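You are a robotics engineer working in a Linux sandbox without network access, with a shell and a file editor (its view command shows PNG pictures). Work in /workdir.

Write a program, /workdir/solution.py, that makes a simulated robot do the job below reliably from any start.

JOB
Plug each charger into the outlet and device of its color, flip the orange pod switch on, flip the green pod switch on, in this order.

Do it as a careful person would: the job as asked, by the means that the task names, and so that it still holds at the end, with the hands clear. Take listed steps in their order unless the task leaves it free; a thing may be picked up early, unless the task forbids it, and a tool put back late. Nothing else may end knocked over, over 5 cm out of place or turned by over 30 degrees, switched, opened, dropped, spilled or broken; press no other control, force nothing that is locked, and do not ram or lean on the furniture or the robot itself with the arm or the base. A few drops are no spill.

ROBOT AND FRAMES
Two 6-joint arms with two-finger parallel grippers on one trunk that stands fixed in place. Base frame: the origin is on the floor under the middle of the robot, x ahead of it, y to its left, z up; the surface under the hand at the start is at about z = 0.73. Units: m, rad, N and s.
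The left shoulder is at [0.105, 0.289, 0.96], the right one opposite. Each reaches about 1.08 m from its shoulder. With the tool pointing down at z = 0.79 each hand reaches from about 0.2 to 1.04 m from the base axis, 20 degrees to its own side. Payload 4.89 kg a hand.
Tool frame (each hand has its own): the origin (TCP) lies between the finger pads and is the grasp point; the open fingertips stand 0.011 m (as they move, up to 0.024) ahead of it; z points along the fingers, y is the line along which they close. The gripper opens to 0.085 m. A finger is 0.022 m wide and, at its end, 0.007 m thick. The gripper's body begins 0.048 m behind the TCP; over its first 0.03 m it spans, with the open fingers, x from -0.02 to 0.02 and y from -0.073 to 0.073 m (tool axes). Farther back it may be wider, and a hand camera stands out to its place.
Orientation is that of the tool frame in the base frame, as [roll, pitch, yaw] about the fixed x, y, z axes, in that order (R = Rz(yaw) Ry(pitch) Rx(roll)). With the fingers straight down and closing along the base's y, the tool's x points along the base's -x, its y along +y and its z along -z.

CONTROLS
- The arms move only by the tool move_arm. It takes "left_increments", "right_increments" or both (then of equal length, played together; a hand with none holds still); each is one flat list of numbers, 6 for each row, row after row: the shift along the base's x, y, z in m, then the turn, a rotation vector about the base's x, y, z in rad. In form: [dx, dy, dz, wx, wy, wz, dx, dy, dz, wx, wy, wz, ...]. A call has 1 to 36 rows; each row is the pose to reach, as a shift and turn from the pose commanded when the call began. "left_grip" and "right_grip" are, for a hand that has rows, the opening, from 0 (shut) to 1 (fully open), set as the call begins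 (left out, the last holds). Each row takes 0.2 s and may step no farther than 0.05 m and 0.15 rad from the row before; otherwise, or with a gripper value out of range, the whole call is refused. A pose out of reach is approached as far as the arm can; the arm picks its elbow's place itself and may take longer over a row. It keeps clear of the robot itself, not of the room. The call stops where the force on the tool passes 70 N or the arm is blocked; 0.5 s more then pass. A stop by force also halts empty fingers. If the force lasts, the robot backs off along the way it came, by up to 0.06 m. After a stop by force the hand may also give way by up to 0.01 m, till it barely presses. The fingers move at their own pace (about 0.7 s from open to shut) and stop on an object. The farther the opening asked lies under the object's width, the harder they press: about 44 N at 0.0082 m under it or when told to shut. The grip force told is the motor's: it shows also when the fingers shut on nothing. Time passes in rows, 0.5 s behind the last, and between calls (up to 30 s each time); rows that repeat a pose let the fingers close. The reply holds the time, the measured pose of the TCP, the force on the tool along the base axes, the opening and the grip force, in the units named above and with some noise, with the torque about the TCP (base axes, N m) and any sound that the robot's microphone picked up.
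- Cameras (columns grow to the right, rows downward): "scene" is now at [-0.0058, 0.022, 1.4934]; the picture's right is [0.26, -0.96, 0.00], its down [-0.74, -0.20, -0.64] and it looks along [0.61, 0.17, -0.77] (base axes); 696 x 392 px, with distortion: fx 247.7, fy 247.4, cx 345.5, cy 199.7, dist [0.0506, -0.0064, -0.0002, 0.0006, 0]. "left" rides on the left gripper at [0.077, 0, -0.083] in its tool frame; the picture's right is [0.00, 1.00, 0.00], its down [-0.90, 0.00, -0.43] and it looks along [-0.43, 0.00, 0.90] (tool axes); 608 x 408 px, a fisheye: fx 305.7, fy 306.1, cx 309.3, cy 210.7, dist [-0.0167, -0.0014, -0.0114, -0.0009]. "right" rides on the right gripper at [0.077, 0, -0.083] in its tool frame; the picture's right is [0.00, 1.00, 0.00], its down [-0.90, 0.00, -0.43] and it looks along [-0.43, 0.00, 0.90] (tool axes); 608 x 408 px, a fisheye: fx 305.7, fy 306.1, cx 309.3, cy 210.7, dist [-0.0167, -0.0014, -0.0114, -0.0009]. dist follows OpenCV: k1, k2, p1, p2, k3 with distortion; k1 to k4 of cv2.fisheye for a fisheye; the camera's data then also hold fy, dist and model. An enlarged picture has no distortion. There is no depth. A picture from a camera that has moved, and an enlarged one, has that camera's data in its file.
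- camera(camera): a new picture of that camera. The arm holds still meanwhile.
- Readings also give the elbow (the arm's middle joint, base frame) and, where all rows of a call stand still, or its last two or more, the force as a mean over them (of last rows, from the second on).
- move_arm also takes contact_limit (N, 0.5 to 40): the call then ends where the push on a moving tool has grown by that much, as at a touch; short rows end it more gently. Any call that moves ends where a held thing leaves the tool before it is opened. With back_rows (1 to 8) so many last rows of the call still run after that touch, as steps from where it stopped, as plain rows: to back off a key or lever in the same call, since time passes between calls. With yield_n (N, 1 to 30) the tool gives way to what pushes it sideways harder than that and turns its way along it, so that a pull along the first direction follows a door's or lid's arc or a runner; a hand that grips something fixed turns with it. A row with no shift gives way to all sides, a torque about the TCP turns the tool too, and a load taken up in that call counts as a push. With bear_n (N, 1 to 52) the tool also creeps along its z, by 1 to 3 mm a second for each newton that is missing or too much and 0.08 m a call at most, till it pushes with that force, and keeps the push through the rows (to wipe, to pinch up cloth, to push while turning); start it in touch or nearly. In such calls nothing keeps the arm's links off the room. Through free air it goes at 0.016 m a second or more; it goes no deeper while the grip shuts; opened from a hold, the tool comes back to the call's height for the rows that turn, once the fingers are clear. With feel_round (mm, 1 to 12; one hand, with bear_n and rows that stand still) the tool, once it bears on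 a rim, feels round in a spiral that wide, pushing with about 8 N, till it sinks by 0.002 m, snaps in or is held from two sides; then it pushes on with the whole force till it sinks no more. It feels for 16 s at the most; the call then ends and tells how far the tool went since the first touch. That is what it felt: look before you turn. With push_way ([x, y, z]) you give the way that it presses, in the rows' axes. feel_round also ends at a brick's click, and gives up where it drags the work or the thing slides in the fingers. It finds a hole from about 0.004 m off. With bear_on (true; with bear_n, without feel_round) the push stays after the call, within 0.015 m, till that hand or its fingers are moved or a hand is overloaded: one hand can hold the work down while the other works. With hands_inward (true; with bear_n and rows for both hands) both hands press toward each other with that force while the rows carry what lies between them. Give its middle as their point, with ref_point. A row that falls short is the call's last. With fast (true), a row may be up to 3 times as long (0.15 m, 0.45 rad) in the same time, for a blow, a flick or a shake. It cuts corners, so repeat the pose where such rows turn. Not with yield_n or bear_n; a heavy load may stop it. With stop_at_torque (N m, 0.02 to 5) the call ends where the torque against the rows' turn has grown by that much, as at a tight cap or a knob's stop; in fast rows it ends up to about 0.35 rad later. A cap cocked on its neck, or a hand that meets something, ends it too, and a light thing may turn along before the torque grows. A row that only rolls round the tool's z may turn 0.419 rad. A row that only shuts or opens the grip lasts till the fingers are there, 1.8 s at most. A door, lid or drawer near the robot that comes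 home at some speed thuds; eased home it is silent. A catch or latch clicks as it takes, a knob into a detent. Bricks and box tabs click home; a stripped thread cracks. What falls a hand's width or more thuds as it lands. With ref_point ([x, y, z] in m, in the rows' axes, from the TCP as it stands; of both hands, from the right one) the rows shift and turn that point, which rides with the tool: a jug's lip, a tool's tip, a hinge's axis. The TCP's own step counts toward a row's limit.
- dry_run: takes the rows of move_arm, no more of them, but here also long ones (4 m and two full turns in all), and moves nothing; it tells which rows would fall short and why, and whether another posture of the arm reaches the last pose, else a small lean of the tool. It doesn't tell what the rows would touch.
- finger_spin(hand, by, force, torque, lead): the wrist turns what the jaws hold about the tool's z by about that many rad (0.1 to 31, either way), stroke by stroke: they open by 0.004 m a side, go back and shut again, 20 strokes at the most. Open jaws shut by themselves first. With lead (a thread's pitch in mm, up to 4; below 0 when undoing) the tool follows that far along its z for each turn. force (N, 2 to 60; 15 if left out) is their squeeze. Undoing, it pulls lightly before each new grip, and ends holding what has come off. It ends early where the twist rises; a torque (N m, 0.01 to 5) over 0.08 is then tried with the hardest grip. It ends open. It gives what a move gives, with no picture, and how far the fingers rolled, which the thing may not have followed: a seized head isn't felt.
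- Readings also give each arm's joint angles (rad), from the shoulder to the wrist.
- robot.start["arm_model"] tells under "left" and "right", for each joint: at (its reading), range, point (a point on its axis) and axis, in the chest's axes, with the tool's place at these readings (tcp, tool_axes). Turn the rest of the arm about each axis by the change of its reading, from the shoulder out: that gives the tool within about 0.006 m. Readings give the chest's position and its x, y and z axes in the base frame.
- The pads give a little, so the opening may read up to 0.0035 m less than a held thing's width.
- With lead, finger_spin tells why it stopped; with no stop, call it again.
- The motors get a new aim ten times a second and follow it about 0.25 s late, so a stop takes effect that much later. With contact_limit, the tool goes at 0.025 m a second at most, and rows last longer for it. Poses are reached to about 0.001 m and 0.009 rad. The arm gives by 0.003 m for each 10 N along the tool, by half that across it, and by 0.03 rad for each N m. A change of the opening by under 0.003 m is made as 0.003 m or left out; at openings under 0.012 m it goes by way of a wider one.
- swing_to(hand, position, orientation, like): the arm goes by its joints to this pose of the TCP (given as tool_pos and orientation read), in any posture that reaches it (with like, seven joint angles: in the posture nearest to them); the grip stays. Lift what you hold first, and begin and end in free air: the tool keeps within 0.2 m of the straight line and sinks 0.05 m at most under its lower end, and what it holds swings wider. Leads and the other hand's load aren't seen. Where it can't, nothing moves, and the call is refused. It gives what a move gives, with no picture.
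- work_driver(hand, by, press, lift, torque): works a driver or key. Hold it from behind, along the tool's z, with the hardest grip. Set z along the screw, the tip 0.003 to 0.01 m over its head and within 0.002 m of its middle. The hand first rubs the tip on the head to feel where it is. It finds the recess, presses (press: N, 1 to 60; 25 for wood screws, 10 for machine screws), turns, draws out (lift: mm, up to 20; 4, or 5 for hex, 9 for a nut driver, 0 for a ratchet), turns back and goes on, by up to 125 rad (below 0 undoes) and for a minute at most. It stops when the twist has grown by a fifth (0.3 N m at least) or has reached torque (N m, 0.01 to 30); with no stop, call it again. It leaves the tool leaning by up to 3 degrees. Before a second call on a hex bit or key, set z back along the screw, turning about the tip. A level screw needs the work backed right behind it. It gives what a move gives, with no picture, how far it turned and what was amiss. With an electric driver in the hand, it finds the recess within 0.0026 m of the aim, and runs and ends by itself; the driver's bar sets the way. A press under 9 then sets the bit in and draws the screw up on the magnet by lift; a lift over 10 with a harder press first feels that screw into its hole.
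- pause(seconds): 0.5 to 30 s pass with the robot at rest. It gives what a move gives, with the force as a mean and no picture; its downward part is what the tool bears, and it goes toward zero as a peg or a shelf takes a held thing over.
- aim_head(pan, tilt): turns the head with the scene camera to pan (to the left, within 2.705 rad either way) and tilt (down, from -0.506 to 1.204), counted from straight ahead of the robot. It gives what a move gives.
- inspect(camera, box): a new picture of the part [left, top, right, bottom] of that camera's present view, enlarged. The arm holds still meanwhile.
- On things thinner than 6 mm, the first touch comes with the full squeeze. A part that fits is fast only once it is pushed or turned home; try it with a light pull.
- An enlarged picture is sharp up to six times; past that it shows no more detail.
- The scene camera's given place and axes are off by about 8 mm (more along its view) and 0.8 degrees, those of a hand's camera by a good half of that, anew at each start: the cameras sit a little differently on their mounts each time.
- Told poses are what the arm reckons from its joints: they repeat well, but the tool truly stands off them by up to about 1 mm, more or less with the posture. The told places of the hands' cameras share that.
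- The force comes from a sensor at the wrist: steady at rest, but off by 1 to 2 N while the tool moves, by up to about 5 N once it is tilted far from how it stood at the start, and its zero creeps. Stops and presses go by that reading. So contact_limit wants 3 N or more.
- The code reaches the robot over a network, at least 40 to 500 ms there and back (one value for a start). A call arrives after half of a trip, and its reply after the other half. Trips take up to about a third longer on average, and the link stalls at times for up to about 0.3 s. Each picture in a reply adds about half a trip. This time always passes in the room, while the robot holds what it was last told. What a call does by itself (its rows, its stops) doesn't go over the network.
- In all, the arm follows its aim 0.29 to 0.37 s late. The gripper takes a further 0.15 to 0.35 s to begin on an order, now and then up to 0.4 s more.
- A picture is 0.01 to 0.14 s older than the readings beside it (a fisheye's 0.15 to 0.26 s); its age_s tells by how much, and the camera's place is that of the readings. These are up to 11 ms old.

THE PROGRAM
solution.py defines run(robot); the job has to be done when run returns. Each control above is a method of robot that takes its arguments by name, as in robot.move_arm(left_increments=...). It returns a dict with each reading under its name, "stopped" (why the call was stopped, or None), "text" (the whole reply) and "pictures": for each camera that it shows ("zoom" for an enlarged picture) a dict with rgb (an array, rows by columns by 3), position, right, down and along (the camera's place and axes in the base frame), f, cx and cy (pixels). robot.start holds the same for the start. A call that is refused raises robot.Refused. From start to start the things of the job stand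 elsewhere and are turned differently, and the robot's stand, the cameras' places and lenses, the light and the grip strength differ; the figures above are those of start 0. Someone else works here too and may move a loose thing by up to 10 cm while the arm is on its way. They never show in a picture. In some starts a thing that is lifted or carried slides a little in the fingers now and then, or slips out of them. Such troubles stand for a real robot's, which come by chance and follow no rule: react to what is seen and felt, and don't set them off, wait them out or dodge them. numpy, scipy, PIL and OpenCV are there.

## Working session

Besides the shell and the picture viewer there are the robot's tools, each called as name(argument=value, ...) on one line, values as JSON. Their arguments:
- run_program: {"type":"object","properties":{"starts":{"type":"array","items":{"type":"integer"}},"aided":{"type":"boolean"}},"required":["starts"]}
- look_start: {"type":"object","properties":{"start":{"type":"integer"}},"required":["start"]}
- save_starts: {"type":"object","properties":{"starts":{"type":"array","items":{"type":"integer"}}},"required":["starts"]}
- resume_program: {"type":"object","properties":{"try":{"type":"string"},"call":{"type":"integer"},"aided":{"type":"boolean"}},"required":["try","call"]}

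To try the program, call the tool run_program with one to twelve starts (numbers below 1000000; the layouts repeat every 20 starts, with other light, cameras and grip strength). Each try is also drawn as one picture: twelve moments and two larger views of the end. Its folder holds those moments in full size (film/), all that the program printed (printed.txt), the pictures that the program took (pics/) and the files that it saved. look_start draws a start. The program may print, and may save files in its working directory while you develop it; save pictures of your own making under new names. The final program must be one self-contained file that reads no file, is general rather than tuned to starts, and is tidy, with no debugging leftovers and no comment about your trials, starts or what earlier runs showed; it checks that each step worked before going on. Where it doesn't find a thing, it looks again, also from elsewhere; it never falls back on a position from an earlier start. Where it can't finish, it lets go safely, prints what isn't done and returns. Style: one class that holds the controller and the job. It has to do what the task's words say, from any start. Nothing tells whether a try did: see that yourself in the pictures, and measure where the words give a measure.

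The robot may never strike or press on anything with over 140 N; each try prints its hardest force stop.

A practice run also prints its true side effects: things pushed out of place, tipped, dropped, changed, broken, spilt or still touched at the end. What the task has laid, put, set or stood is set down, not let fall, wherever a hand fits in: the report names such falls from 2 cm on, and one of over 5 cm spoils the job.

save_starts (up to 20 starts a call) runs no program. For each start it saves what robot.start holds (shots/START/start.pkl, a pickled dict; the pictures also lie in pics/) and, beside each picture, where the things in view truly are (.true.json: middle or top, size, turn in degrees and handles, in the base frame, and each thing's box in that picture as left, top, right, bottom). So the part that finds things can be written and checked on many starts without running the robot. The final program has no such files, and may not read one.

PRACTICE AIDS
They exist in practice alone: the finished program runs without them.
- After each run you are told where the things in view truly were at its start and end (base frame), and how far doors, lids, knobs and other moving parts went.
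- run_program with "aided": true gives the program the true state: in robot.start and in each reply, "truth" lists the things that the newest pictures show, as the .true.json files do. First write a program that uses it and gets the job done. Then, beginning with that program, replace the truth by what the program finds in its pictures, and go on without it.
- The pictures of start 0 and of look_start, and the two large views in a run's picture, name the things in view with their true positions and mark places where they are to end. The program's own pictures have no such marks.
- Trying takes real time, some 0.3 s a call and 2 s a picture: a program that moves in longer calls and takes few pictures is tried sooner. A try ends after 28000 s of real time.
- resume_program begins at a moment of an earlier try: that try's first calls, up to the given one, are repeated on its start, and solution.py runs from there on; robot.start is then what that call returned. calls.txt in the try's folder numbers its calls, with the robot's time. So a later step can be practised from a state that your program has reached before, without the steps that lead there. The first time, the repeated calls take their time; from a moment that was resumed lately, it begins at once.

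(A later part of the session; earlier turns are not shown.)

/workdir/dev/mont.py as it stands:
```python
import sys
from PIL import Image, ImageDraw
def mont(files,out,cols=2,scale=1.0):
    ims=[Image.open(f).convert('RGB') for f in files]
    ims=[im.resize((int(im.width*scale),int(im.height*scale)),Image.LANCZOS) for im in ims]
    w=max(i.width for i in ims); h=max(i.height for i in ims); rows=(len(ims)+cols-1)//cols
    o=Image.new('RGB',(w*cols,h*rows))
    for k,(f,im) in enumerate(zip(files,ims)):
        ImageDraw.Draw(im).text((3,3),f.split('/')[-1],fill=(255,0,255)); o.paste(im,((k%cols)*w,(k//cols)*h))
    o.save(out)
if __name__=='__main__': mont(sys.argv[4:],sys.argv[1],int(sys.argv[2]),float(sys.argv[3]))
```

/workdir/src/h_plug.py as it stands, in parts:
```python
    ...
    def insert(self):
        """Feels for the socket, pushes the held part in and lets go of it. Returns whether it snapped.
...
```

```bash
cd /workdir && cat src/g_pick.py
```

```text
    # ------------------------------------------------------------------ taking and carrying

    def hand_yaw(self, pose):
        """The hand's heading over a lying part: the part's own, or its reverse if the wrist can't."""
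        yaw = self.yaw_of(pose)
        return yaw if -2.6 < yaw < 2.0 else yaw - np.copysign(np.pi, yaw)

    def examine(self, part):
        """Hovers squarely over a loose part, wherever it is by now, and measures how it lies."""
        colour, kind = part
        near = self.sockets[part][:3, 3] - [0.12, 0, 0]
        for _ in range(8):
            if part not in self.lying:
                self.search([part], near)
            rough = self.lying[part].pose
            near = rough[:3, 3]
            hover = self.pose([*near[:2], self.table + self.HOVER], self.hand_yaw(rough))
            self.travel(hover, opening=0.05)
            shot = self.zoom(near, 0.06)
            spotted = max(self.spot_part(shot, colour, kind, near, 0.05), key=lambda seen: seen[1], default=None)
            found = self.fit_lying(shot, colour, kind, spotted[0]) if spotted and spotted[1] > 0.5 else None
            if found is None or found.quality < 0.45:
                self.decoys[part].append(near[:2])
                del self.lying[part]
                continue
            found.rating, found.shot = spotted[1], shot
            self.lying[part] = found
            if (np.linalg.norm(found.pose[:2, 3] - near[:2]) < 0.012
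                    and abs(np.sin(self.yaw_of(found.pose) - self.yaw_of(hover))) < 0.2
                    and np.cos(self.hand_yaw(found.pose) - self.yaw_of(hover)) > 0):
                self.note_neighbours(shot, part)
                return found
        raise RuntimeError(f"the {colour} {kind} can't be made out from close by")

    def note_neighbours(self, shot, part):
        """Corrects the places of the other loose parts of this kind that a close shot shows."""
        for other in [(colour, part[1]) for colour in self.COLOURS]:
            if other != part and other not in self.seated:
                for rough, rating in self.spot_part(shot, *other, self.lying[part].pose[:3, 3], 0.06)[:1]:
                    found = self.fit_lying(shot, *other, rough)
                    if rating > 0.8 and found.quality > 0.6:
                        found.rating = rating
                        self.lying[other] = found

    def other_leads(self, part, seen):
        """Points near a part where a lead of another colour may run, in layers from the table to its top."""
        size = self.SHAPES[part[1]].size
        offsets = np.arange(-0.07, 0.07, 0.002)
        heights = self.table + 0.002 + np.linspace(0, size[2], 4)
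        places = self.grid(seen.pose[0, 3] + offsets, seen.pose[1, 3] + offsets, heights).reshape(-1, 3)
        places = places[(abs(self.apply(np.linalg.inv(seen.pose), places)) > size / 2).any(1)]
        shown = np.max([self.seen(seen.shot, colour, places) for colour in self.COLOURS if colour != part[0]], 0)
        return places[shown > 0.6]

    def layers_met(self, leads, hand, opening):
        """In how many of the layers of these points the fingers would meet or enclose a lead."""
        x, y, z = self.apply(np.linalg.inv(hand), leads).T
        met = (abs(x) < 0.013) & (abs(y) < opening / 2 + 0.008) & (z > -self.fingertip(opening) - 0.002)
        return int(np.sum(np.unique(leads[met, 2], return_counts=True)[1] > 1))

    def holds(self, kind, on_side):
        """Where a lying part can be pinched: the place along it, its width there and the tips' height."""
        shape = self.SHAPES[kind]
        half = shape.size / 2
        if kind == 'charger':
            body = itertools.product((-0.003, -0.010, 0.005, -0.018, 0.016), (0.0045, 0.010, 0.018, 0.024))
        else:
            body = itertools.product((-0.004, -0.009, -0.001, -0.016, 0.015), (0.0015, 0.0045))
        holds = [(along, shape.size[2 if on_side else 1], rise) for along, rise in body]
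        holds.append((-half[0] - 0.0135, 2 * shape.sleeve_radius, half[2] - 0.005))
        if kind == 'plug':
            holds.append((-half[0] - shape.sleeve - 0.013, self.LEAD_WIDTH, 0.001))
        return holds

    def grasps(self, part, seen, leads):
        """All ways to pinch a lying part. A firm one is good enough to plug in with; the others serve to tow it."""
        front = self.SHAPES[part[1]].size[0] / 2
        boxes = self.obstacles(part)
        yaw = self.hand_yaw(seen.pose)
        holds = self.holds(part[1], seen.on_side)
        slacks, rolls = (0.011, 0.007), (0, -0.15, 0.15, -0.3, 0.3)
        for (along, width, rise), slack, roll in itertools.product(holds, slacks, rolls):
            opening = width + slack + 0.5 * abs(roll) * width
            height = max(rise, (opening / 2 + 0.007) * abs(roll) + 0.001)
            hand = (self.pose([*self.apply(seen.pose, [along, 0, 0])[:2], self.table + height], yaw, roll=roll)
                    @ self.pose([0, 0, self.fingertip(width)]))
            gap = self.gap_to(boxes, self.apply(hand, self.gripper_points(opening)))
            firm = (yaw == self.yaw_of(seen.pose) and roll == 0 and rise < 0.012 and gap > 0.002
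                    and -0.011 < along < front - 0.0135)
            cost = (3000 * max(0.004 - gap, 0) + 8 * self.missed[part].count(along)
                    + 100 * (abs(along + 0.0035) + rise) + (slack < 0.01) + 15 * abs(roll))
            yield SimpleNamespace(hand=hand, opening=opening, width=width, along=along, firm=firm, cost=cost,
                                  met=self.layers_met(leads, hand, opening), leads=[])

    def plan_grasp(self, part, seen):
        """The best grasp. A part that is caught in another lead is towed clear of it first."""
        shape = self.SHAPES[part[1]]
        half = shape.size / 2
        leads = self.other_leads(part, seen)
        grasps = list(self.grasps(part, seen, leads))
        x, y, z = (self.apply(np.linalg.inv(seen.pose), leads) - [half[0], 0, 0]).T
        on_prongs = (0 < x) & (x < shape.prongs) & (abs(y) < half[1]) & (0 < z) & (z < 0.7 * half[2])
        if (on_prongs.sum() > 1 or part in self.tangled) and self.tries[part] % 4 != 0:
            grasp = min(grasps, key=lambda grasp: grasp.cost + 6 * grasp.met)
            grasp.firm, grasp.leads = False, leads
            return grasp
        return min(grasps, key=lambda grasp: grasp.cost + 1.5 * grasp.met + 10 * (not grasp.firm))

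    def pinch(self, part, grasp):
        """Comes down on a lying part along the fingers and shuts them on it."""
        self.missed[part].append(grasp.along)
        back = (self.table + self.HOVER - 0.008 - grasp.hand[2, 3]) / grasp.hand[2, 2]
        self.go(grasp.hand @ self.pose([0, 0, back]), opening=grasp.opening, hold=3)
        self.unloaded = self.force()
        self.shift(*self.way_to(grasp.hand), step=0.01, contact_limit=6)
        if self.hand()[2, 3] > grasp.hand[2, 3] + 0.003:
            raise RuntimeError('the fingers met something on their way down')
        self.set_opening(0)
        if self.width() < 0.5 * grasp.width:
            raise RuntimeError('the fingers shut on nothing')

    def take(self, part, seen, grasp):
        """Takes a lying part by its body."""
        size = self.SHAPES[part[1]].size
        self.pinch(part, grasp)
        width = self.width()
        on_side = seen.on_side and width > size[1:].mean()
        if not -0.0025 < width - size[2 if on_side else 1] < 0.0015:
            self.set_opening(grasp.opening)
            raise RuntimeError(f'the fingers shut on {1000 * width:.0f} mm')
        self.missed[part].clear()
        self.hold(part, seen.pose, on_side)
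        del self.lying[part]
        self.shift([0, 0, 0.002])

    def hold(self, part, pose, on_side=False):
        self.held = SimpleNamespace(part=part, width=self.width(), on_side=on_side, trail=[],
                                    grip=np.linalg.inv(self.hand()) @ pose)

    def tow(self, part, seen, grasp):
        """Slides a part over the table to where, and turned as, it can be taken firmly."""
        yaw = self.yaw_of(seen.pose)
        turn = 0.0 if self.hand_yaw(seen.pose) == yaw else np.copysign(1.3, yaw) - yaw
        way = self.free_place(part, seen.pose, yaw + np.linspace(0, turn, 4), tow=grasp)
        self.pinch(part, grasp)
        self.shift([0, 0, 0.002])
        if self.shift(way, step=0.005, contact_limit=8) and turn:
            self.shift(turn=[0, 0, turn], step=0.025, contact_limit=8)
        self.shift([0, 0, -0.002])
        self.set_opening(self.width() + 0.009)
        self.missed[part].clear()
        self.tangled.discard(part)
        seen.pose = self.hand() @ np.linalg.inv(grasp.hand) @ seen.pose

    def stand_up(self):
        """Sets down a charger that was taken on its side, and rolls it over its edge by the sleeve."""
        part = self.held.part
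        shape = self.SHAPES[part[1]]
        width = 2 * shape.sleeve_radius
        self.set_down(0.0, (-0.6, 0, 0.6))
        seen = self.examine(part)
        axis = self.pose(self.apply(seen.pose, [-shape.size[0] / 2 - 0.0135, 0, 0]), self.hand_yaw(seen.pose))
        hands = [axis @ self.pose(roll=roll) @ self.pose([0, 0, self.fingertip(width) - 0.004])
                 for roll in np.linspace(0.6, -0.6, 5)]
        self.pinch(part, SimpleNamespace(hand=hands[0], opening=width + 0.009, width=width, along=None))
        for hand in hands:
            self.shift(*self.way_to(self.raised(hand, 0.008)), step=0.02)
        self.shift([0, 0, -0.006], step=0.002, contact_limit=4)
        self.set_opening(width + 0.012)
        self.shift(0.04 * self.hand()[:3, 2], step=0.008)

    def let_go(self):
        self.set_opening(max(self.width(), self.held.width) + 0.009)
        self.held = None

    def check_held(self):
        if self.width() < 0.5 * self.held.width:
            part, self.held = self.held.part, None
            self.lying[part] = SimpleNamespace(pose=self.hand(), rating=0, on_side=False)
            raise RuntimeError('it slipped out of the fingers')

    def carry(self, pose, hold=0):
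        """Moves the held part to a pose, and stops if it or its lead is held back."""
        self.held.trail.append(self.hand())
        for _ in range(3):
            way, turn = self.way_to(pose @ np.linalg.inv(self.held.grip))
            went = self.shift(way, turn, step=0.02, hold=hold, contact_limit=5)
            self.check_held()
            if not went:
                self.tangled.add(self.held.part)
                raise RuntimeError('it was held back on the way')
            if np.linalg.norm(self.way_to(pose @ np.linalg.inv(self.held.grip))[0]) < 0.003:
                return
        raise RuntimeError('a pose is out of reach')

    def at_carrying_height(self, pose):
        half = self.SHAPES[self.held.part[1]].size[2] / 2
        return self.raised(pose, self.table + self.CARRY + half - pose[2, 3])

    def lift(self):
        self.carry(self.at_carrying_height(self.hand() @ self.held.grip))
        return self.hand() @ self.held.grip

    def measure_grip(self):
        """Looks at how the held part sits in the fingers by now."""
        colour, kind = self.held.part
        shape = self.SHAPES[kind]
        aim = self.apply(self.hand() @ self.held.grip, [-0.3 * shape.sleeve, 0, 0])
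        shot = self.zoom(aim, 0.5 * shape.size[0] + 0.012)
        self.check_held()
        start = shot.hand @ self.held.grip
        for slide, tilt in ((0.0008, 0.02), (0.0008, 0.2), (0.005, 0.2)):
            spread = [0.002 + slide, 0.0005, slide, 0.005, tilt, 0.005]
            pose, quality = self.fit_part(shot, colour, kind, start, spread, (60, 40, 25, 15, 8, 4), hidden='flanks')
            if quality > 0.7 and np.linalg.norm(pose[:3, 3] - start[:3, 3]) < 0.002:
                break
        if quality < 0.45:
            raise RuntimeError("how it sits in the fingers can't be made out")
        self.held.grip = np.linalg.inv(shot.hand) @ pose

    def set_down(self, yaw=None, rolls=(0,)):
        """Puts the held part on a free place of the table and lets go of it."""
        part = self.held.part
        now = self.lift()
        yaw = self.yaw_of(now) if yaw is None else yaw
        self.carry(self.pose(now[:3, 3] + self.free_place(part, now, [yaw], rolls), yaw))
        self.lower()

    def take_back(self):
        """Carries the held part back the way that it came and lets go of it there."""
        trail = [self.hand()]
        for hand in self.held.trail[:0:-1]:
            if np.linalg.norm(hand[:3, 3] - trail[-1][:3, 3]) > 0.005:
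                trail.append(hand)
        for hand in trail[1:]:
            self.shift(*self.way_to(hand), step=0.02, contact_limit=10)
            self.check_held()
        self.lower()

    def lower(self):
        """Lowers the held part until the table bears it, and lets go of it."""
        floor = self.table + self.fingertip(self.held.width)
        self.shift([0, 0, floor - self.hand()[2, 3]], step=0.005, contact_limit=4)
        self.relax(self.unloaded)
        self.lying[self.held.part] = SimpleNamespace(pose=self.hand() @ self.held.grip, rating=1, on_side=False)
        self.let_go()
```

```bash
cd /workdir && ls runs/028_start201 runs/028_start201/pics | head -120; sed -n 150,290p runs/028_start201/calls.txt | tr '\n' ';'; cat dev/pic.py
```

```text
runs/028_start201:
calls.txt
film
film.png
pics
printed.txt
solution.py

runs/028_start201/pics:
000_left.json
000_left.png
000_right.json
000_right.png
000_scene.json
000_scene.png
005_zoom.json
005_zoom.png
008_zoom.json
008_zoom.png
010_left.json
010_left.png
013_left.json
013_left.png
015_left.json
015_left.png
018_left.json
018_left.png
020_left.json
020_left.png
023_left.json
023_left.png
026_zoom.json
026_zoom.png
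028_zoom.json
028_zoom.png
030_zoom.json
030_zoom.png
033_zoom.json
033_zoom.png
035_zoom.json
035_zoom.png
037_zoom.json
037_zoom.png
040_zoom.json
040_zoom.png
042_zoom.json
042_zoom.png
044_zoom.json
044_zoom.png
047_zoom.json
047_zoom.png
049_zoom.json
049_zoom.png
051_zoom.json
051_zoom.png
054_zoom.json
054_zoom.png
056_zoom.json
056_zoom.png
058_zoom.json
058_zoom.png
061_zoom.json
061_zoom.png
074_zoom.json
074_zoom.png
087_zoom.json
087_zoom.png
093_zoom.json
093_zoom.png
097_zoom.json
097_zoom.png
121_zoom.json
121_zoom.png
123_zoom.json
123_zoom.png
129_zoom.json
129_zoom.png
135_zoom.json
135_zoom.png
154_zoom.json
154_zoom.png
156_zoom.json
156_zoom.png
162_zoom.json
162_zoom.png
167_zoom.json
167_zoom.png
188_zoom.json
188_zoom.png
191_left.json
191_left.png
193_left.json
193_left.png
195_left.json
195_left.png
197_left.json
197_left.png
199_left.json
199_left.png
202_left.json
202_left.png
204_left.json
204_left.png
206_zoom.json
206_zoom.png
214_zoom.json
214_zoom.png
225_zoom.json
225_zoom.png
230_zoom.json
230_zoom.png
234_zoom.json
234_zoom.png
248_zoom.json
248_zoom.png
250_zoom.json
250_zoom.png
256_zoom.json
256_zoom.png
259_zoom.json
150 230.8 s move_arm;151 232.0 s move_arm;152 233.2 s move_arm;153 234.4 s move_arm;154 236.6 s move_arm;155 238.0 s move_arm;156 239.4 s move_arm;157 239.6 s inspect;158 242.5 s move_arm;159 242.6 s camera;160 244.9 s move_arm;161 245.1 s camera;162 248.1 s move_arm;163 248.2 s camera;164 251.6 s move_arm;165 251.8 s camera;166 254.6 s move_arm;167 254.8 s camera;168 259.0 s move_arm;169 259.2 s camera;170 262.1 s move_arm;171 262.2 s camera;172 266.4 s move_arm;173 266.6 s inspect;174 268.9 s move_arm;175 272.4 s move_arm;176 274.8 s move_arm;177 275.9 s move_arm;178 277.2 s move_arm;179 279.0 s move_arm;180 279.1 s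 inspect;181 281.2 s move_arm;182 284.6 s move_arm;183 287.0 s move_arm;184 288.0 s move_arm;185 289.8 s move_arm;186 290.8 s move_arm;187 293.0 s move_arm;188 294.6 s move_arm;189 296.2 s move_arm;190 296.3 s inspect;191 298.2 s move_arm;192 301.6 s move_arm;193 304.0 s move_arm;194 305.0 s move_arm;195 305.2 s inspect;196 307.7 s move_arm;197 312.6 s move_arm;198 312.8 s inspect;199 314.5 s move_arm;200 316.0 s move_arm;201 318.1 s move_arm;202 319.1 s move_arm;203 320.1 s move_arm;204 321.1 s move_arm;205 322.3 s move_arm;206 323.5 s move_arm;207 324.7 s move_arm;208 326.6 s move_arm;209 327.8 s move_arm;210 329.3 s move_arm;211 329.4 s inspect;212 332.9 s move_arm;213 333.1 s inspect;214 334.9 s move_arm;215 338.4 s move_arm;216 340.8 s move_arm;217 341.8 s move_arm;218 341.9 s inspect;219 344.4 s move_arm;220 349.3 s move_arm;221 349.4 s inspect;222 351.1 s move_arm;223 352.7 s move_arm;224 354.1 s move_arm;225 355.5 s move_arm;226 357.6 s move_arm;227 358.5 s move_arm;228 359.5 s move_arm;229 360.5 s move_arm;230 361.5 s move_arm;231 362.5 s move_arm;232 363.7 s move_arm;233 364.9 s move_arm;234 366.1 s move_arm;235 367.3 s move_arm;236 369.5 s move_arm;237 370.7 s move_arm;238 372.1 s move_arm;239 372.2 s inspect;240 376.2 s move_arm;241 376.3 s inspect;242 378.1 s move_arm;243 381.6 s move_arm;244 383.8 s move_arm;245 384.8 s move_arm;246 385.0 s inspect;247 387.5 s move_arm;248 396.9 s move_arm;249 397.1 s inspect;250 398.7 s move_arm;251 400.6 s move_arm;252 402.0 s move_arm;253 403.4 s move_arm;254 405.4 s move_arm;255 406.4 s move_arm;256 407.4 s move_arm;257 408.4 s move_arm;258 409.4 s move_arm;259 410.6 s move_arm;260 411.8 s move_arm;261 413.0 s move_arm;262 415.2 s move_arm;263 416.6 s move_arm;264 418.0 s move_arm;265 418.1 s inspect;266 422.3 s move_arm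;267 422.4 s inspect;268 424.3 s move_arm;269 424.5 s inspect;270 426.4 s move_arm;271 426.8 s inspect;272 429.1 s move_arm;273 429.2 s inspect;274 430.9 s move_arm;275 431.1 s inspect;276 433.0 s move_arm;277 433.1 s inspect;278 435.5 s move_arm;279 435.6 s inspect;280 437.1 s move_arm;281 437.3 s inspect;282 439.4 s move_arm;283 441.5 s move_arm;284 442.5 s move_arm;285 443.5 s move_arm;286 444.5 s move_arm;287 445.5 s move_arm;288 446.5 s move_arm;289 447.5 s move_arm;290 448.5 s move_arm;import sys,glob; sys.path.insert(0,'/workdir/dev')
from mont import mont
d=glob.glob(f'/workdir/runs/{sys.argv[1]}*')[0]; F=[f for f in sorted(glob.glob(d+'/pics/*.png'),key=lambda f:int(f.split('/')[-1].split('_')[0])) if '/000_' not in f]
mont([F[int(i)] for i in sys.argv[4:]],'/workdir/v/a.png',int(sys.argv[2]),float(sys.argv[3]))
```

```bash
cd /workdir && cat src/z_run.py src/h_plug.py
```

```text
def run(robot):
    ChargingJob(robot).run()
    # ------------------------------------------------------------------ plugging in

    def before_socket(self, part, gap):
        """The part's pose with its prongs' tips this far in front of the socket."""
        return self.home(part) @ self.pose([-self.SHAPES[part[1]].prongs - gap, 0, 0])

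    def depth(self):
        """How far the held part's prongs are in its socket."""
        part = self.held.part
        return self.apply(np.linalg.inv(self.before_socket(part, 0)), (self.hand() @ self.held.grip)[:3, 3])[0]

    def bring(self):
        """Carries the held part toward its socket, around what is plugged in already."""
        part = self.held.part
        now = self.lift()
        socket = self.sockets[part]
        start = self.apply(np.linalg.inv(socket), now[:3, 3])
        ready = self.apply(np.linalg.inv(socket), self.before_socket(part, 0.03)[:3, 3])
        lane = min(ready[0], -0.06)
        for other in self.seated:
            across = self.apply(np.linalg.inv(socket), self.sockets[other][:3, 3])[1]
            if min(start[1], 0) - 0.05 < across < max(start[1], 0) + 0.05:
                lane = min(lane, -self.corridor(other).half[0] * 2 - 0.04)
        if start[0] > lane:
            self.carry(self.pose(socket[:3, :3] @ [lane - start[0], 0, 0]) @ now)
        if lane < ready[0] - 0.01:
            self.carry(socket @ self.pose([lane, 0, start[2]]))

    def approach(self):
        """Takes the held part close to its socket, with a look on the way at how it sits in the fingers."""
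        part = self.held.part
        self.carry(self.at_carrying_height(self.before_socket(part, 0.03)), hold=2)
        self.measure_grip()
        self.check_grip_serves()
        self.carry(self.at_carrying_height(self.before_socket(part, self.STANDOFF)))

    def check_grip_serves(self):
        """The fingers must stay behind the part's front, cover enough of it and stand about upright."""
        half = self.SHAPES[self.held.part[1]].size / 2
        hand = np.linalg.inv(self.held.grip)
        tips = self.apply(hand, [[0.011, 0, -self.fingertip(self.held.width)],
                                 [0.011, 0, 0.01 - self.fingertip(self.held.width)],
                                 [-0.011, 0, -self.fingertip(self.held.width)]])
        if (tips[:2, 0].max() > half[0] - 0.001 or tips[0, 0] < 0.012 - half[0] or tips[[0, 2], 2].mean() > 0.0005
                or tips[:, 2].min() < -half[2] - 0.008 or hand[2, 2] < np.cos(0.2)):
            raise RuntimeError('it has slid in the fingers')

    def line_up(self, offset):
        """Sets the prongs just in front of the socket, shifted across it by an offset."""
        target = self.before_socket(self.held.part, 0.003) @ self.pose([0, *offset])
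        for _ in range(3):
            went = self.shift(*self.way_to(target @ np.linalg.inv(self.held.grip)), hold=2, contact_limit=5)
            self.check_held()
            miss = self.apply(np.linalg.inv(target), (self.hand() @ self.held.grip)[:3, 3])
            if not went:
                target = target @ self.pose([min(miss[0], 0) - 0.002, 0, 0])
            elif np.linalg.norm(miss[1:]) < 0.0004:
                return

    def push(self, way, rest, travel, limit):
        """Pushes along a way in short steps, up to a force, until something snaps. Returns whether it did."""
        start = self.hand()[:3, 3]
        for _ in range(25):
            left = travel - (self.hand()[:3, 3] - start) @ way
            spare = limit - (rest - self.force()) @ way
            if spare < 2 or left < -0.003:
                break
            went = self.shift(way * np.clip(min(left / 2, spare / self.STIFFNESS), 0.0015, 0.003))
            if self.heard('snap') or self.heard('click'):
                return True
            if not went:
                break
        return False

    def relax(self, rest):
        """Takes the load off the hand, so that it doesn't lurch when the fingers open."""
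        for _ in range(5):
            load = self.force() - rest
            if np.linalg.norm(load) < 2.5:
                return
            self.shift(0.75 * load / self.STIFFNESS, hold=1)

    def try_socket(self, offset):
        """Pushes lightly with the prongs at an offset. Returns the unloaded force and whether the part snapped."""
        part = self.held.part
        inward, prongs = self.sockets[part][:3, 0], self.SHAPES[part[1]].prongs
        self.line_up(np.array(offset) * 0.0014)
        rest = self.force()
        self.shift(inward * (0.007 - self.depth()), step=0.002, contact_limit=8)
        self.check_held()
        return rest, self.heard('snap') or (self.depth() > 0 and self.push(inward, rest, prongs - self.depth(), 22))

    def insert(self):
        """Feels for the socket, pushes the held part in and lets go of it. Returns whether it snapped.

        Each round of probes begins with a new look at the grip, and ends early if the part jams.
        """
        part = self.held.part
        inward, prongs = self.sockets[part][:3, 0], self.SHAPES[part[1]].prongs
        for offsets in self.PROBES:
            self.approach()
            mouth = 0.0033
            for offset in offsets:
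                rest, snapped = self.try_socket(offset)
                entered = self.depth() > mouth
                snapped = snapped or (entered and self.push(inward, rest, prongs - self.depth(), 58))
                if snapped or self.depth() > 0.55 * prongs:
                    self.relax(rest)
                    self.let_go()
                    return snapped
                mouth = np.clip(self.depth() + 0.0024, 0.002, mouth)
                give = (rest - self.force()) @ inward / self.STIFFNESS
                self.shift(-inward * ((0.03 if entered else 0.003) + max(self.depth(), 0) + give), step=0.008)
                if entered:
                    break
        self.doubted.add(part)
        raise RuntimeError("the prongs don't find the socket")

    def gap_at_socket(self, part):
        """How far a part stands out of its socket, and whether it is stuck askew there."""
        home = self.home(part)
        prongs = self.SHAPES[part[1]].prongs
        for back, rise, loose in ((0.01, 0.01, 1), (-0.06, 0.015, 2), (0.03, 0.03, 3)):
            self.travel(self.pose([*self.apply(home, [-back, 0, 0])[:2], self.table + self.HOVER + rise],
                                  self.yaw_of(home)), opening=0.05)
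            shot = self.zoom(home[:3, 3], 0.05)
            upright = [0.004, *(loose * np.array([0.001, 0.0003, 0.03, 0.01, 0.01]))]
            tilted = np.add(upright, [0, 0, 0.003, 0, 0.15, 0])
            guesses = [(out, upright, -0.002) for out in (0, prongs / 3, 2 * prongs / 3)]
            for out, spread, least in guesses + [(prongs / 2, tilted, 0.004)]:
                pose, quality = self.fit_part(shot, *part, home @ self.pose([-out, 0, 0]), spread,
                                              (30, 15, 8, 4), hidden='front')
                gap, _, sag = -self.apply(np.linalg.inv(home), pose[:3, 3])
                if quality > 0.75 - 0.05 * loose and least < gap < prongs and sag < 0.007:
                    return gap, spread is tilted and abs(sag) > 0.002
        raise RuntimeError("it isn't in its socket")

    def reach_around(self, hand, opening):
        """Brings the open fingers down on both sides of a part that is in its socket."""
        self.go(self.raised(hand, self.table + self.HOVER - hand[2, 3]), opening=opening, hold=3)
        self.unloaded = self.force()
        self.shift(*self.way_to(hand), step=0.008, contact_limit=5)
        if self.hand()[2, 3] > hand[2, 3] + 0.003:
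            raise RuntimeError('the fingers met something on their way down')

    def press_home(self, part, gap):
        """Takes a part that stands out of its socket by the sleeve and pushes it in from behind."""
        shape = self.SHAPES[part[1]]
        width = 2 * shape.sleeve_radius
        behind = [-gap - shape.size[0] / 2 - 0.0135, 0, self.fingertip(width) - 0.005]
        self.reach_around(self.home(part) @ self.pose(behind), width + 0.009)
        self.set_opening(width + 0.003 if part[1] == 'charger' else 0)
        self.push(self.sockets[part][:3, 0], self.unloaded, gap + 0.0025, 58)
        self.relax(self.unloaded)
        self.set_opening(width + 0.009)

    def regrasp(self, part, gap):
        """Takes hold of the body of a part that is stuck in its socket."""
        size = self.SHAPES[part[1]].size
        pose = self.home(part) @ self.pose([-gap, 0, 0])
        self.reach_around(pose @ self.pose([-0.004, 0, self.fingertip(size[1]) - 0.37 * size[2]]), size[1] + 0.011)
        self.set_opening(0)
        self.hold(part, pose)

    def confirm(self, part, snapped):
        """Looks whether a part is fully in its socket, and presses it home if it is only partly in."""
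        self.seated.discard(part)
        for presses in range(3):
            gap, askew = self.gap_at_socket(part)
            if gap < self.SHAPES[part[1]].play and (snapped or presses):
                self.seated.add(part)
                return
            if askew or presses == 2:
                break
            self.press_home(part, gap)
        self.regrasp(part, gap)
        raise RuntimeError("it won't go all the way in")

    def plug_in(self, part):
        """One try at a part. It may end with the part only moved to where it is easier to take."""
        if part in self.doubted:
            self.locate_again(part)
        seen = self.examine(part)
        grasp = self.plan_grasp(part, seen)
        if not grasp.firm or self.blockers(part):
            self.tow(part, seen, grasp)
            return
        self.take(part, seen, grasp)
        if self.held.on_side:
            self.stand_up()
            return
        self.measure_grip()
        self.bring()
        self.confirm(part, self.insert())
        print(' '.join(part), 'is plugged in')

    def recover(self):
        """Ends a failed try with nothing in the hand."""
        if not self.held:
            return
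        part = self.held.part
        try:
            if part not in self.tangled:
                if self.depth() > -0.025:
                    self.shift(-self.sockets[part][:3, 0] * (self.depth() + 0.03), step=0.008)
                self.set_down()
        except RuntimeError as trouble:
            print(f"{' '.join(part)}: {trouble}")
        if self.held:
            self.take_back()
            self.lying = {other: seen for other, seen in self.lying.items() if other == part}

    def plug_all(self, kind):
        """Plugs in all parts of one kind. What lies in the way of the next one is dealt with first."""
        while left := [(colour, kind) for colour in self.COLOURS if (colour, kind) not in self.seated]:
            unseen = [part for part in left if part not in self.lying]
            if unseen:
                self.search(unseen, self.sockets[unseen[0]][:3, 3] - [0.1, 0.05, 0])
            part = self.charger_due() or max(left, key=lambda part: self.lying[part].pose[0, 3])
            part = (self.blockers(part) or [part])[0]
            self.tries[part] += 1
            if self.tries[part] > self.MOST_TRIES:
                raise RuntimeError(f"the {' '.join(part)} won't go in")
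            try:
                self.plug_in(part)
            except RuntimeError as trouble:
                print(f"{' '.join(part)}: {trouble}; trying again")
                self.recover()

    def connect(self):
        """Plugs in both ends of each lead, until a last look finds all six still in."""
        while len(self.seated) < len(self.sockets):
            self.plug_all('charger')
            self.plug_all('plug')
            for part in self.sockets:
                try:
                    self.confirm(part, True)
                except RuntimeError as trouble:
                    print(f"{' '.join(part)}: {trouble}")
                    self.recover()
```

```bash
cd /workdir && python3 - <<'E'
import sys; sys.path.insert(0,'dev')
from mont import mont
d='runs/028_start201/pics/'
mont([d+f for f in ['204_left.png','206_zoom.png','214_zoom.png','225_zoom.png','230_zoom.png','234_zoom.png']],'v/a.png',3,0.7)
E
```

```text
(no output)
```

View /workdir/v/a.png

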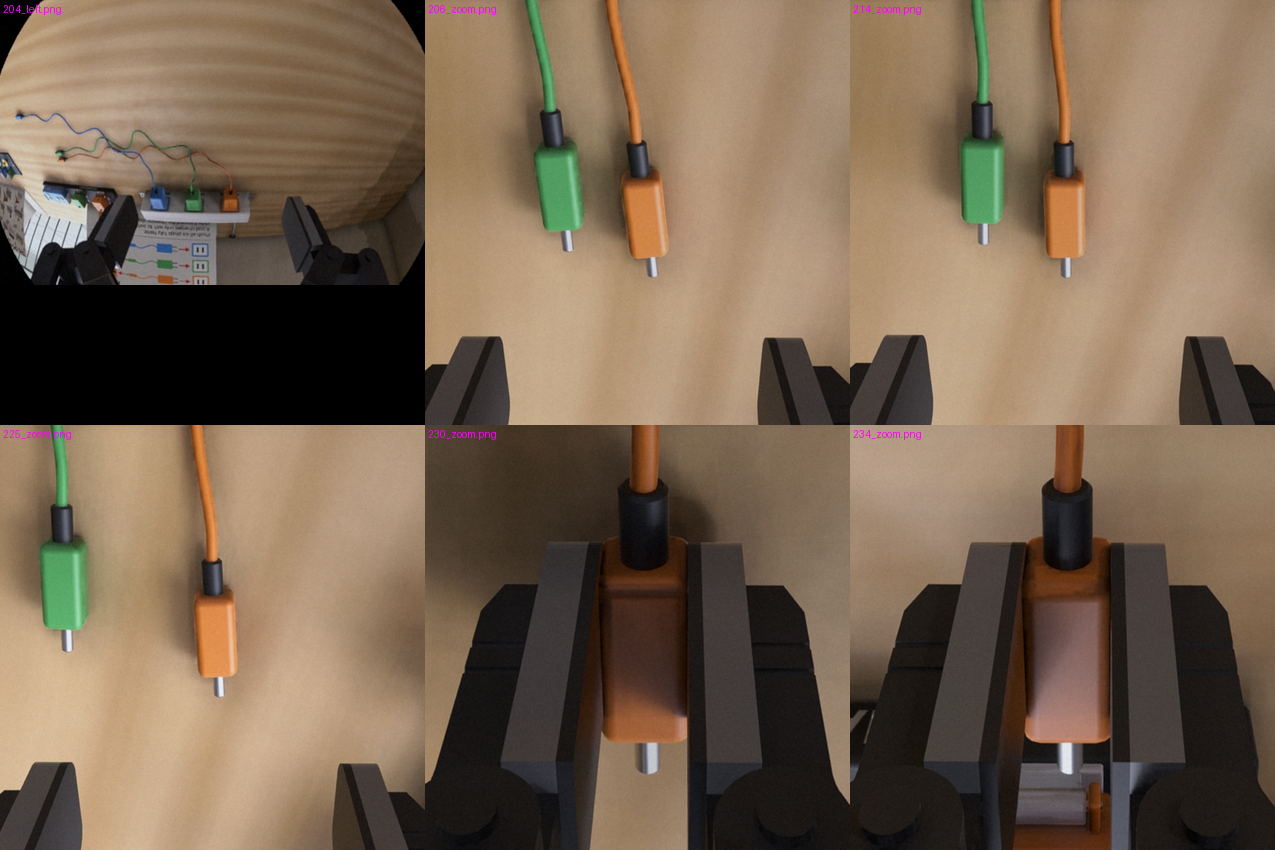

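```bash
cd /workdir && grep -n "LEAD_WIDTH\|sleeve_radius=" src/*.py | head; cat src/d_move.py; grep -h "shut on nothing" runs/*/printed.txt | sort | uniq -c; grep -l "shut on nothing" runs/*/printed.txt
```

```text
src/a_head.py:26:                                   prongs=0.016, sleeve=0.0115, sleeve_radius=0.0039, play=0.0017),
src/a_head.py:28:                                prongs=0.009, sleeve=0.0097, sleeve_radius=0.00295, play=0.0023),
src/a_head.py:30:    LEAD_WIDTH = 0.0033
src/g_pick.py:72:            holds.append((-half[0] - shape.sleeve - 0.013, self.LEAD_WIDTH, 0.001))
    # ------------------------------------------------------------------ moving and looking

    def hand(self, side='left'):
        pose = self.pose(self.reading[side + '_tool_pos'])
        pose[:3, :3] = Rotation.from_euler('xyz', self.reading[side + '_orientation']).as_matrix() @ self.TOOL_TO_HAND
        return pose

    def force(self):
        return np.array(self.reading['left_ft_force'], float)

    def width(self):
        return float(self.reading['left_gripper_width'])

    def heard(self, sound):
        return any(line.startswith('heard') and sound in line for line in self.reading['text'].splitlines())

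    def way_to(self, target, side='left'):
        now = self.hand(side)
        return target[:3, 3] - now[:3, 3], Rotation.from_matrix(target[:3, :3] @ now[:3, :3].T).as_rotvec()

    def shift(self, way=(0, 0, 0), turn=(0, 0, 0), opening=None, step=0.04, hold=0, side='left', **options):
        """Moves the hand's commanded pose in a straight line. Returns whether it ran to its end."""
        count = int(np.ceil(max(np.linalg.norm(way) / step, np.linalg.norm(turn) / min(4 * step, 0.13), 1)))
        count = min(count, 36 - hold)
        rows = np.outer(np.minimum(np.arange(1, count + hold + 1) / count, 1), np.r_[way, turn])
        options[side + '_increments'] = rows.ravel().tolist()
        if opening is not None:
            options[side + '_grip'] = float(np.clip(opening / self.FULL_OPENING, 0, 1))
        self.reading = self.robot.move_arm(**options)
        return not self.reading['stopped']

    def go(self, target, side='left', **options):
        """Moves the hand through free air to a pose."""
        for _ in range(3):
            if not self.shift(*self.way_to(target, side), side=side, **options):
                raise RuntimeError(f"the arm was stopped: {self.reading['stopped']}")
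            way, turn = self.way_to(target, side)
            if np.linalg.norm(way) < 0.003 and np.linalg.norm(turn) < 0.03:
                return
        raise RuntimeError('a pose is out of reach')

    def set_opening(self, opening):
        self.shift(opening=opening, hold=4)

    def raised(self, pose, height):
        return self.pose([0, 0, height]) @ pose

    def travel(self, target, **options):
        """Takes the empty hand to a pose by a way that stays above all that is on the table."""
        now = self.hand()
        if now[2, 3] < self.table + self.HOVER - 0.01:
            self.go(self.raised(now, self.table + self.HOVER - now[2, 3]), step=0.02)
        if abs(self.yaw_of(target) - self.yaw_of(now)) > 2.8:
            self.go(self.pose((self.hand()[:3, 3] + target[:3, 3]) / 2))
        self.go(target, hold=2, **options)

    def look(self):
        self.reading = {**self.reading, **self.robot.camera(camera='left')}
        return self.shot_of(self.reading['pictures']['left'])

    def zoom(self, point, span):
        """An enlarged shot of all within span of a point."""
        lens = self.shot_of(self.robot.start['pictures']['left'])
        lens.camera = self.hand() @ self.mount(self.mount_error)
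        size = np.array(lens.rgb.shape[1::-1]) - 1
        half = np.clip(lens.focal[0] * span / np.linalg.norm(point - lens.camera[:3, 3]), 50, size.min() / 2)
        middle = np.clip(self.project(lens, point), half, size - half)
        box = [int(value) for value in np.r_[middle - half, middle + half]]
        self.reading = {**self.reading, **self.robot.inspect(camera='left', box=box)}
        return self.shot_of(self.reading['pictures']['zoom'])

    def look_down(self, x, y):
        """A wide shot of the table from above a place."""
        hand = self.pose(pitch=-0.3)
        hand[:3, 3] = [x, y, self.table + 0.32] - self.apply(hand, self.told_mount[:3, 3])
        self.travel(hand, opening=self.FULL_OPENING)
        return self.look()

    def look_from_both_sides(self, frame, back, span, apart=0.028):
        """Two enlarged shots of a frame's origin, with the hand turned as it will work there."""
        shots = []
        sides = (-1, 1) if self.apply(np.linalg.inv(frame), self.hand()[:3, 3])[1] < 0 else (1, -1)
        for side in sides:
            hand = frame @ self.pose([-back, side * apart, 0])
            hand[2, 3] = self.table + self.HOVER - 0.008
            self.travel(hand, opening=self.FULL_OPENING)
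            shots.append(self.zoom(frame[:3, 3], span))
        return shots

      2 orange plug: the fingers shut on nothing; trying again
runs/022_start181/printed.txt
runs/028_start201/printed.txt
```

```bash
cd /workdir && cat dev/build.sh; ls dev; cat dev/lg.py; ls runs/*/log.txt | wc -l; grep -l "tow" runs/*/log.txt | head -50
```

```text
#!/bin/bash
# build.sh final | dev [body file]
cd /workdir
if [ "$1" = final ]; then cat src/*.py > solution.py
else cat src/[a-y]_*.py dev/tail.py > solution.py
  if [ -n "$2" ]; then cat $2 >> solution.py; printf '\ndef run(robot): harness(robot,body)\n' >> solution.py; else printf '\ndef run(robot): harness(robot)\n' >> solution.py; fi
fi
python3 -c "import ast;ast.parse(open('solution.py').read())"; wc -l solution.py
b_flip.py
b_stress.py
b_weak.py
b_wrong.py
ba.py
base.py
build.sh
cal0.npz
dist.py
e1.py
e2.py
e3.py
e4.py
e5.py
e6.py
e7.py
ed.py
ev.py
final_v1.py
final_v2.py
geo.py
lg.py
m1.py
m2.py
m3.py
mont.py
p1.py
pic.py
plot.py
pushes.py
replay.py
rl.py
src_019
src_023
st1.py
t1.py
t2.py
t3.py
t4.py
t_audit.py
t_cal.py
t_cap.py
t_col.py
t_fing.py
t_fing2.py
t_ly.py
t_ly.py.tmp
t_po.py
t_port2.py
t_prong.py
t_z.py
t_z2.py
t_z3.py
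t_z4.py
t_z5.py
tail.py
tb.py
"""lg.py run [from [to]] : compact log"""
import sys,glob,re
d=sorted(glob.glob(f'/workdir/runs/{sys.argv[1]}*'))[0]; L=open(d+'/log.txt').read().split('\n')
a=int(sys.argv[2]) if len(sys.argv)>2 else 0; b=int(sys.argv[3]) if len(sys.argv)>3 else len(L); moves=len(sys.argv)>4
truth=''
for i,l in enumerate(L):
    m=re.match(r'  #(\d+) (inspect|camera) (pic\d+) ?(.*)',l)
    if m: truth=m[4]; continue
    if not a<=i+1<=b: continue
    if l.startswith('  #'):
        if moves or 'stopped' in l or 'heard' in l:
            l=re.sub(r"\['stopped.*",'',l); l=re.sub(r"; the commanded.*",'',l); l=re.sub(r'(\.\d{3})\d{4,}',r'\1',l); print(i+1,l.replace(', ',' ').replace('left_','').replace("'",'')[:200])
        continue
    if l.startswith('>'):
        if not re.match('> (take|plan|measure|examine|push|relax|gap|bring|find_s)',l): print(i+1,l[:40])
        continue
    if re.match('< (relax|bring|measure|find_s|examine)',l): continue
    m=re.match(r'= (fit_\w+) \((pic\d+) (\w+) (charger|plug) .*-> (.*)',l)
    if m:
        t=re.search(r'\['+m[3]+m[4][0].upper()+r' (.*?t\d+)\]',truth)
        l=f"{m[1]} {m[2]} {m[3]} {m[4]} {m[5]} {'T'+t[1] if t else ''}"
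    l=re.sub(r' \{part=.*grip=',' grip=',l) if l.startswith('< take') else re.sub(r' \{part=.*','',l)
    print(i+1,l.replace(', ',' ')[:190])
70
runs/013_start67/log.txt
runs/015_start84/log.txt
runs/015_start87/log.txt
runs/015_start88/log.txt
runs/015_start89/log.txt
runs/015_start90/log.txt
runs/015_start91/log.txt
runs/015_start92/log.txt
runs/016_start92/log.txt
runs/016_start93/log.txt
runs/016_start94/log.txt
runs/016_start95/log.txt
runs/016_start96/log.txt
runs/016_start97/log.txt
runs/016_start98/log.txt
runs/016_start99/log.txt
runs/017_start100/log.txt
runs/017_start101/log.txt
runs/018_start102/log.txt
runs/018_start103/log.txt
runs/018_start104/log.txt
runs/018_start105/log.txt
runs/018_start106/log.txt
runs/018_start107/log.txt
runs/018_start110/log.txt
runs/018_start111/log.txt
runs/018_start115/log.txt
runs/018_start95/log.txt
runs/019_start108/log.txt
runs/019_start109/log.txt
runs/019_start112/log.txt
runs/019_start117/log.txt
runs/019_start121/log.txt
runs/019_start122/log.txt
runs/019_start125/log.txt
runs/019_start135/log.txt
runs/020_start141/log.txt
runs/020_start142/log.txt
runs/020_start144/log.txt
runs/020_start145/log.txt
runs/020_start148/log.txt
runs/020_start150/log.txt
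runs/020_start152/log.txt
runs/020_start155/log.txt
runs/020_start157/log.txt
runs/021_start160/log.txt
runs/021_start166/log.txt
runs/021_start167/log.txt
runs/021_start169/log.txt
runs/021_start171/log.txt
```

```bash
cd /workdir && grep -h "^< plan_grasp\|^= plan_grasp" runs/02*/log.txt runs/019*/log.txt | grep -o "width=[0-9.]* along=[-0-9.]*\|width=[0-9.]*, along=[-0-9.]*" | sort | uniq -c | sort -rn | head -20; python3 dev/lg.py 020_start141 0 100000 m | grep -n -A14 "> tow" | head -70
```

```text
    148 width=0.03 along=-0.003
    102 width=0.012 along=-0.004
     22 width=0.03 along=-0.01
     10 width=0.0078 along=-0.0375
      6 width=0.012 along=-0.009
      4 width=0.03 along=0.005
      3 width=0.012 along=-0.001
      2 width=0.0033 along=-0.0357
      1 width=0.03 along=-0.018
      1 width=0.012 along=0.015
      1 width=0.012 along=-0.016
      1 width=0.0033 along=-0.0354
60:87 > tow ((green charger) {pose=<[597.2, 57
61-88   #51 t68 d[3.5 -2.1 -7.8 2.4 0.9 -70.0] {grip: 0.482} p[0.5962 0.5699 0.823] o[-3.14 -0.001 -1.906] F[-0.2 0.3 -0.5] w0.0413  
62-89   #52 t71 d[0.0 -0.5 -64.6 1.5 1.2 -2.0] {contact_limit: 6} p[0.5965 0.5692 0.7577] o[-3.14 -0.001 -1.906] F[0.6 -0.8 -0.2] w0.0413  
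63-90   #53 t74 d[0.0 0.0 0.0 0.0 0.0 0.0] {grip: 0.0} p[0.5965 0.5692 0.7578] o[-3.14 -0.001 -1.906] F[0.5 -0.7 -0.3] w0.03  
64-91   #54 t75 d[0.0 0.0 2.0 0.0 0.0 0.0]  p[0.5964 0.5692 0.7598] o[-3.14 -0.001 -1.906] F[0.8 -0.6 -0.8] w0.03  
65-92   #55 t79 d[-80.0 20.0 0.0 0.0 0.0 0.0] {contact_limit: 8} p[0.5166 0.5893 0.7605] o[-3.14 -0.001 -1.906] F[0.5 -0.1 -1.4] w0.03  
66-93   #56 t80 d[0.0 0.0 -2.0 0.0 0.0 0.0]  p[0.5166 0.5893 0.7583] o[-3.14 -0.001 -1.906] F[0.5 -0.9 -0.6] w0.03  
67-94   #57 t82 d[0.0 0.0 0.0 0.0 0.0 0.0] {grip: 0.458} p[0.5166 0.5893 0.7584] o[-3.14 -0.001 -1.906] F[0.5 -0.8 -0.2] w0.0395  
68-96   #58 t83 d[0.0 0.0 72.3 0.0 0.0 0.0]  p[0.5165 0.589 0.8303] o[-3.14 -0.001 -1.906] F[0.8 -0.3 -0.4] w0.0395  
69-97   #59 t85 d[152.6 -107.0 0.4 1.5 1.1 -57.5] {grip: 0.588} p[0.6694 0.4819 0.8308] o[-3.14 0.002 -1.966] F[-0.7 0.2 -0.3] w0.0505  
70-99 fit_lying pic24 orange charger {pose=<[669.0 478.9 747.7] ypr[66.1 0.0 0.0]> quality=1 on_side=False} T[670 482 747] y-24.0 t90
71-102 < plan_grasp {hand=<[661.8 471.2 763.7] ypr[66.1 0.0 -8.6]> opening=0.04325 width=0.03 along=-0.01 firm=False cost=3.9 met=0 leads=()} 
72:103 > tow ((orange charger) {pose=<[669.0, 4
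73-104   #61 t88 d[-15.8 -7.1 -8.1 -60.4 -135.6 -21.2] {grip: 0.508} p[0.6536 0.475 0.8227] o[-2.997 0.003 -1.983] F[0.1 0.9 0.4] w0.0435  
74-105   #62 t91 d[8.2 -3.8 -59.0 -4.9 -3.7 -4.1] {contact_limit: 6} p[0.6612 0.4714 0.7645] o[-2.99 -0.002 -1.991] F[0.0 0.2 -0.1] w0.0435  
75-106   #63 t93 d[0.0 0.0 0.0 0.0 0.0 0.0] {grip: 0.0} p[0.6612 0.4715 0.7646] o[-2.992 0.001 -1.991] F[-0.3 0.1 2.8] w0.03  
76-107   #64 t94 d[0.0 0.0 2.0 0.0 0.0 0.0]  p[0.6612 0.4716 0.7655] o[-2.99 -0.002 -1.992] F[0.6 0.1 -0.3] w0.03  
77-108   #65 t96 d[-30.0 -0.0 0.0 0.0 0.0 0.0] {contact_limit: 8} p[0.6314 0.471 0.7659] o[-2.99 0.0 -1.992] F[1.3 -0.2 -0.8] w0.03  
78-109   #66 t97 d[0.0 0.0 -2.0 0.0 0.0 0.0]  p[0.6319 0.4708 0.7649] o[-2.99 0.002 -1.991] F[0.2 -0.3 2.6] w0.03  
79-110   #67 t99 d[0.0 0.0 0.0 0.0 0.0 0.0] {grip: 0.458} p[0.632 0.471 0.7637] o[-2.99 0.002 -1.993] F[0.3 0.0 0.8] w0.0395  
80-112   #68 t101 d[0.0 0.0 67.0 0.0 0.0 0.0]  p[0.6317 0.4712 0.8308] o[-2.99 0.002 -1.993] F[0.5 0.4 -1.0] w0.0395  
81-113   #69 t102 d[7.6 7.5 -0.1 60.3 139.1 0.1] {grip: 0.588} p[0.6394 0.479 0.8308] o[3.14 -0.005 -1.991] F[0.8 0.7 0.3] w0.0505  
82-115 fit_lying pic25 orange charger {pose=<[639.1 479.1 747.7] ypr[65.8 0.0 0.0]> quality=1 on_side=False} T[640 482 747] y-24.0 t90
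83-118 < plan_grasp {hand=<[637.9 476.3 758.4] ypr[65.8 0.0 0.0]> opening=0.041 width=0.03 along=-0.003 firm=True cost=0.5 met=0 leads=()} 
84-120   #71 t104 d[-1.5 -2.7 -8.1 3.9 -3.5 -1.7] {grip: 0.482} p[0.6375 0.4759 0.8231] o[-3.14 0.003 -1.991] F[0.4 0.2 0.6] w0.0415  
85-121   #72 t108 d[0.4 0.4 -64.7 -2.1 2.7 -1.7] {contact_limit: 6} p[0.6378 0.4759 0.758] o[-3.14 0.003 -1.991] F[0.7 0.0 -0.1] w0.0415  
86-122   #73 t110 d[0.0 0.0 0.0 0.0 0.0 0.0] {grip: 0.0} p[0.6378 0.476 0.7581] o[-3.138 0.003 -1.991] F[0.8 0.1 -0.2] w0.03  
```

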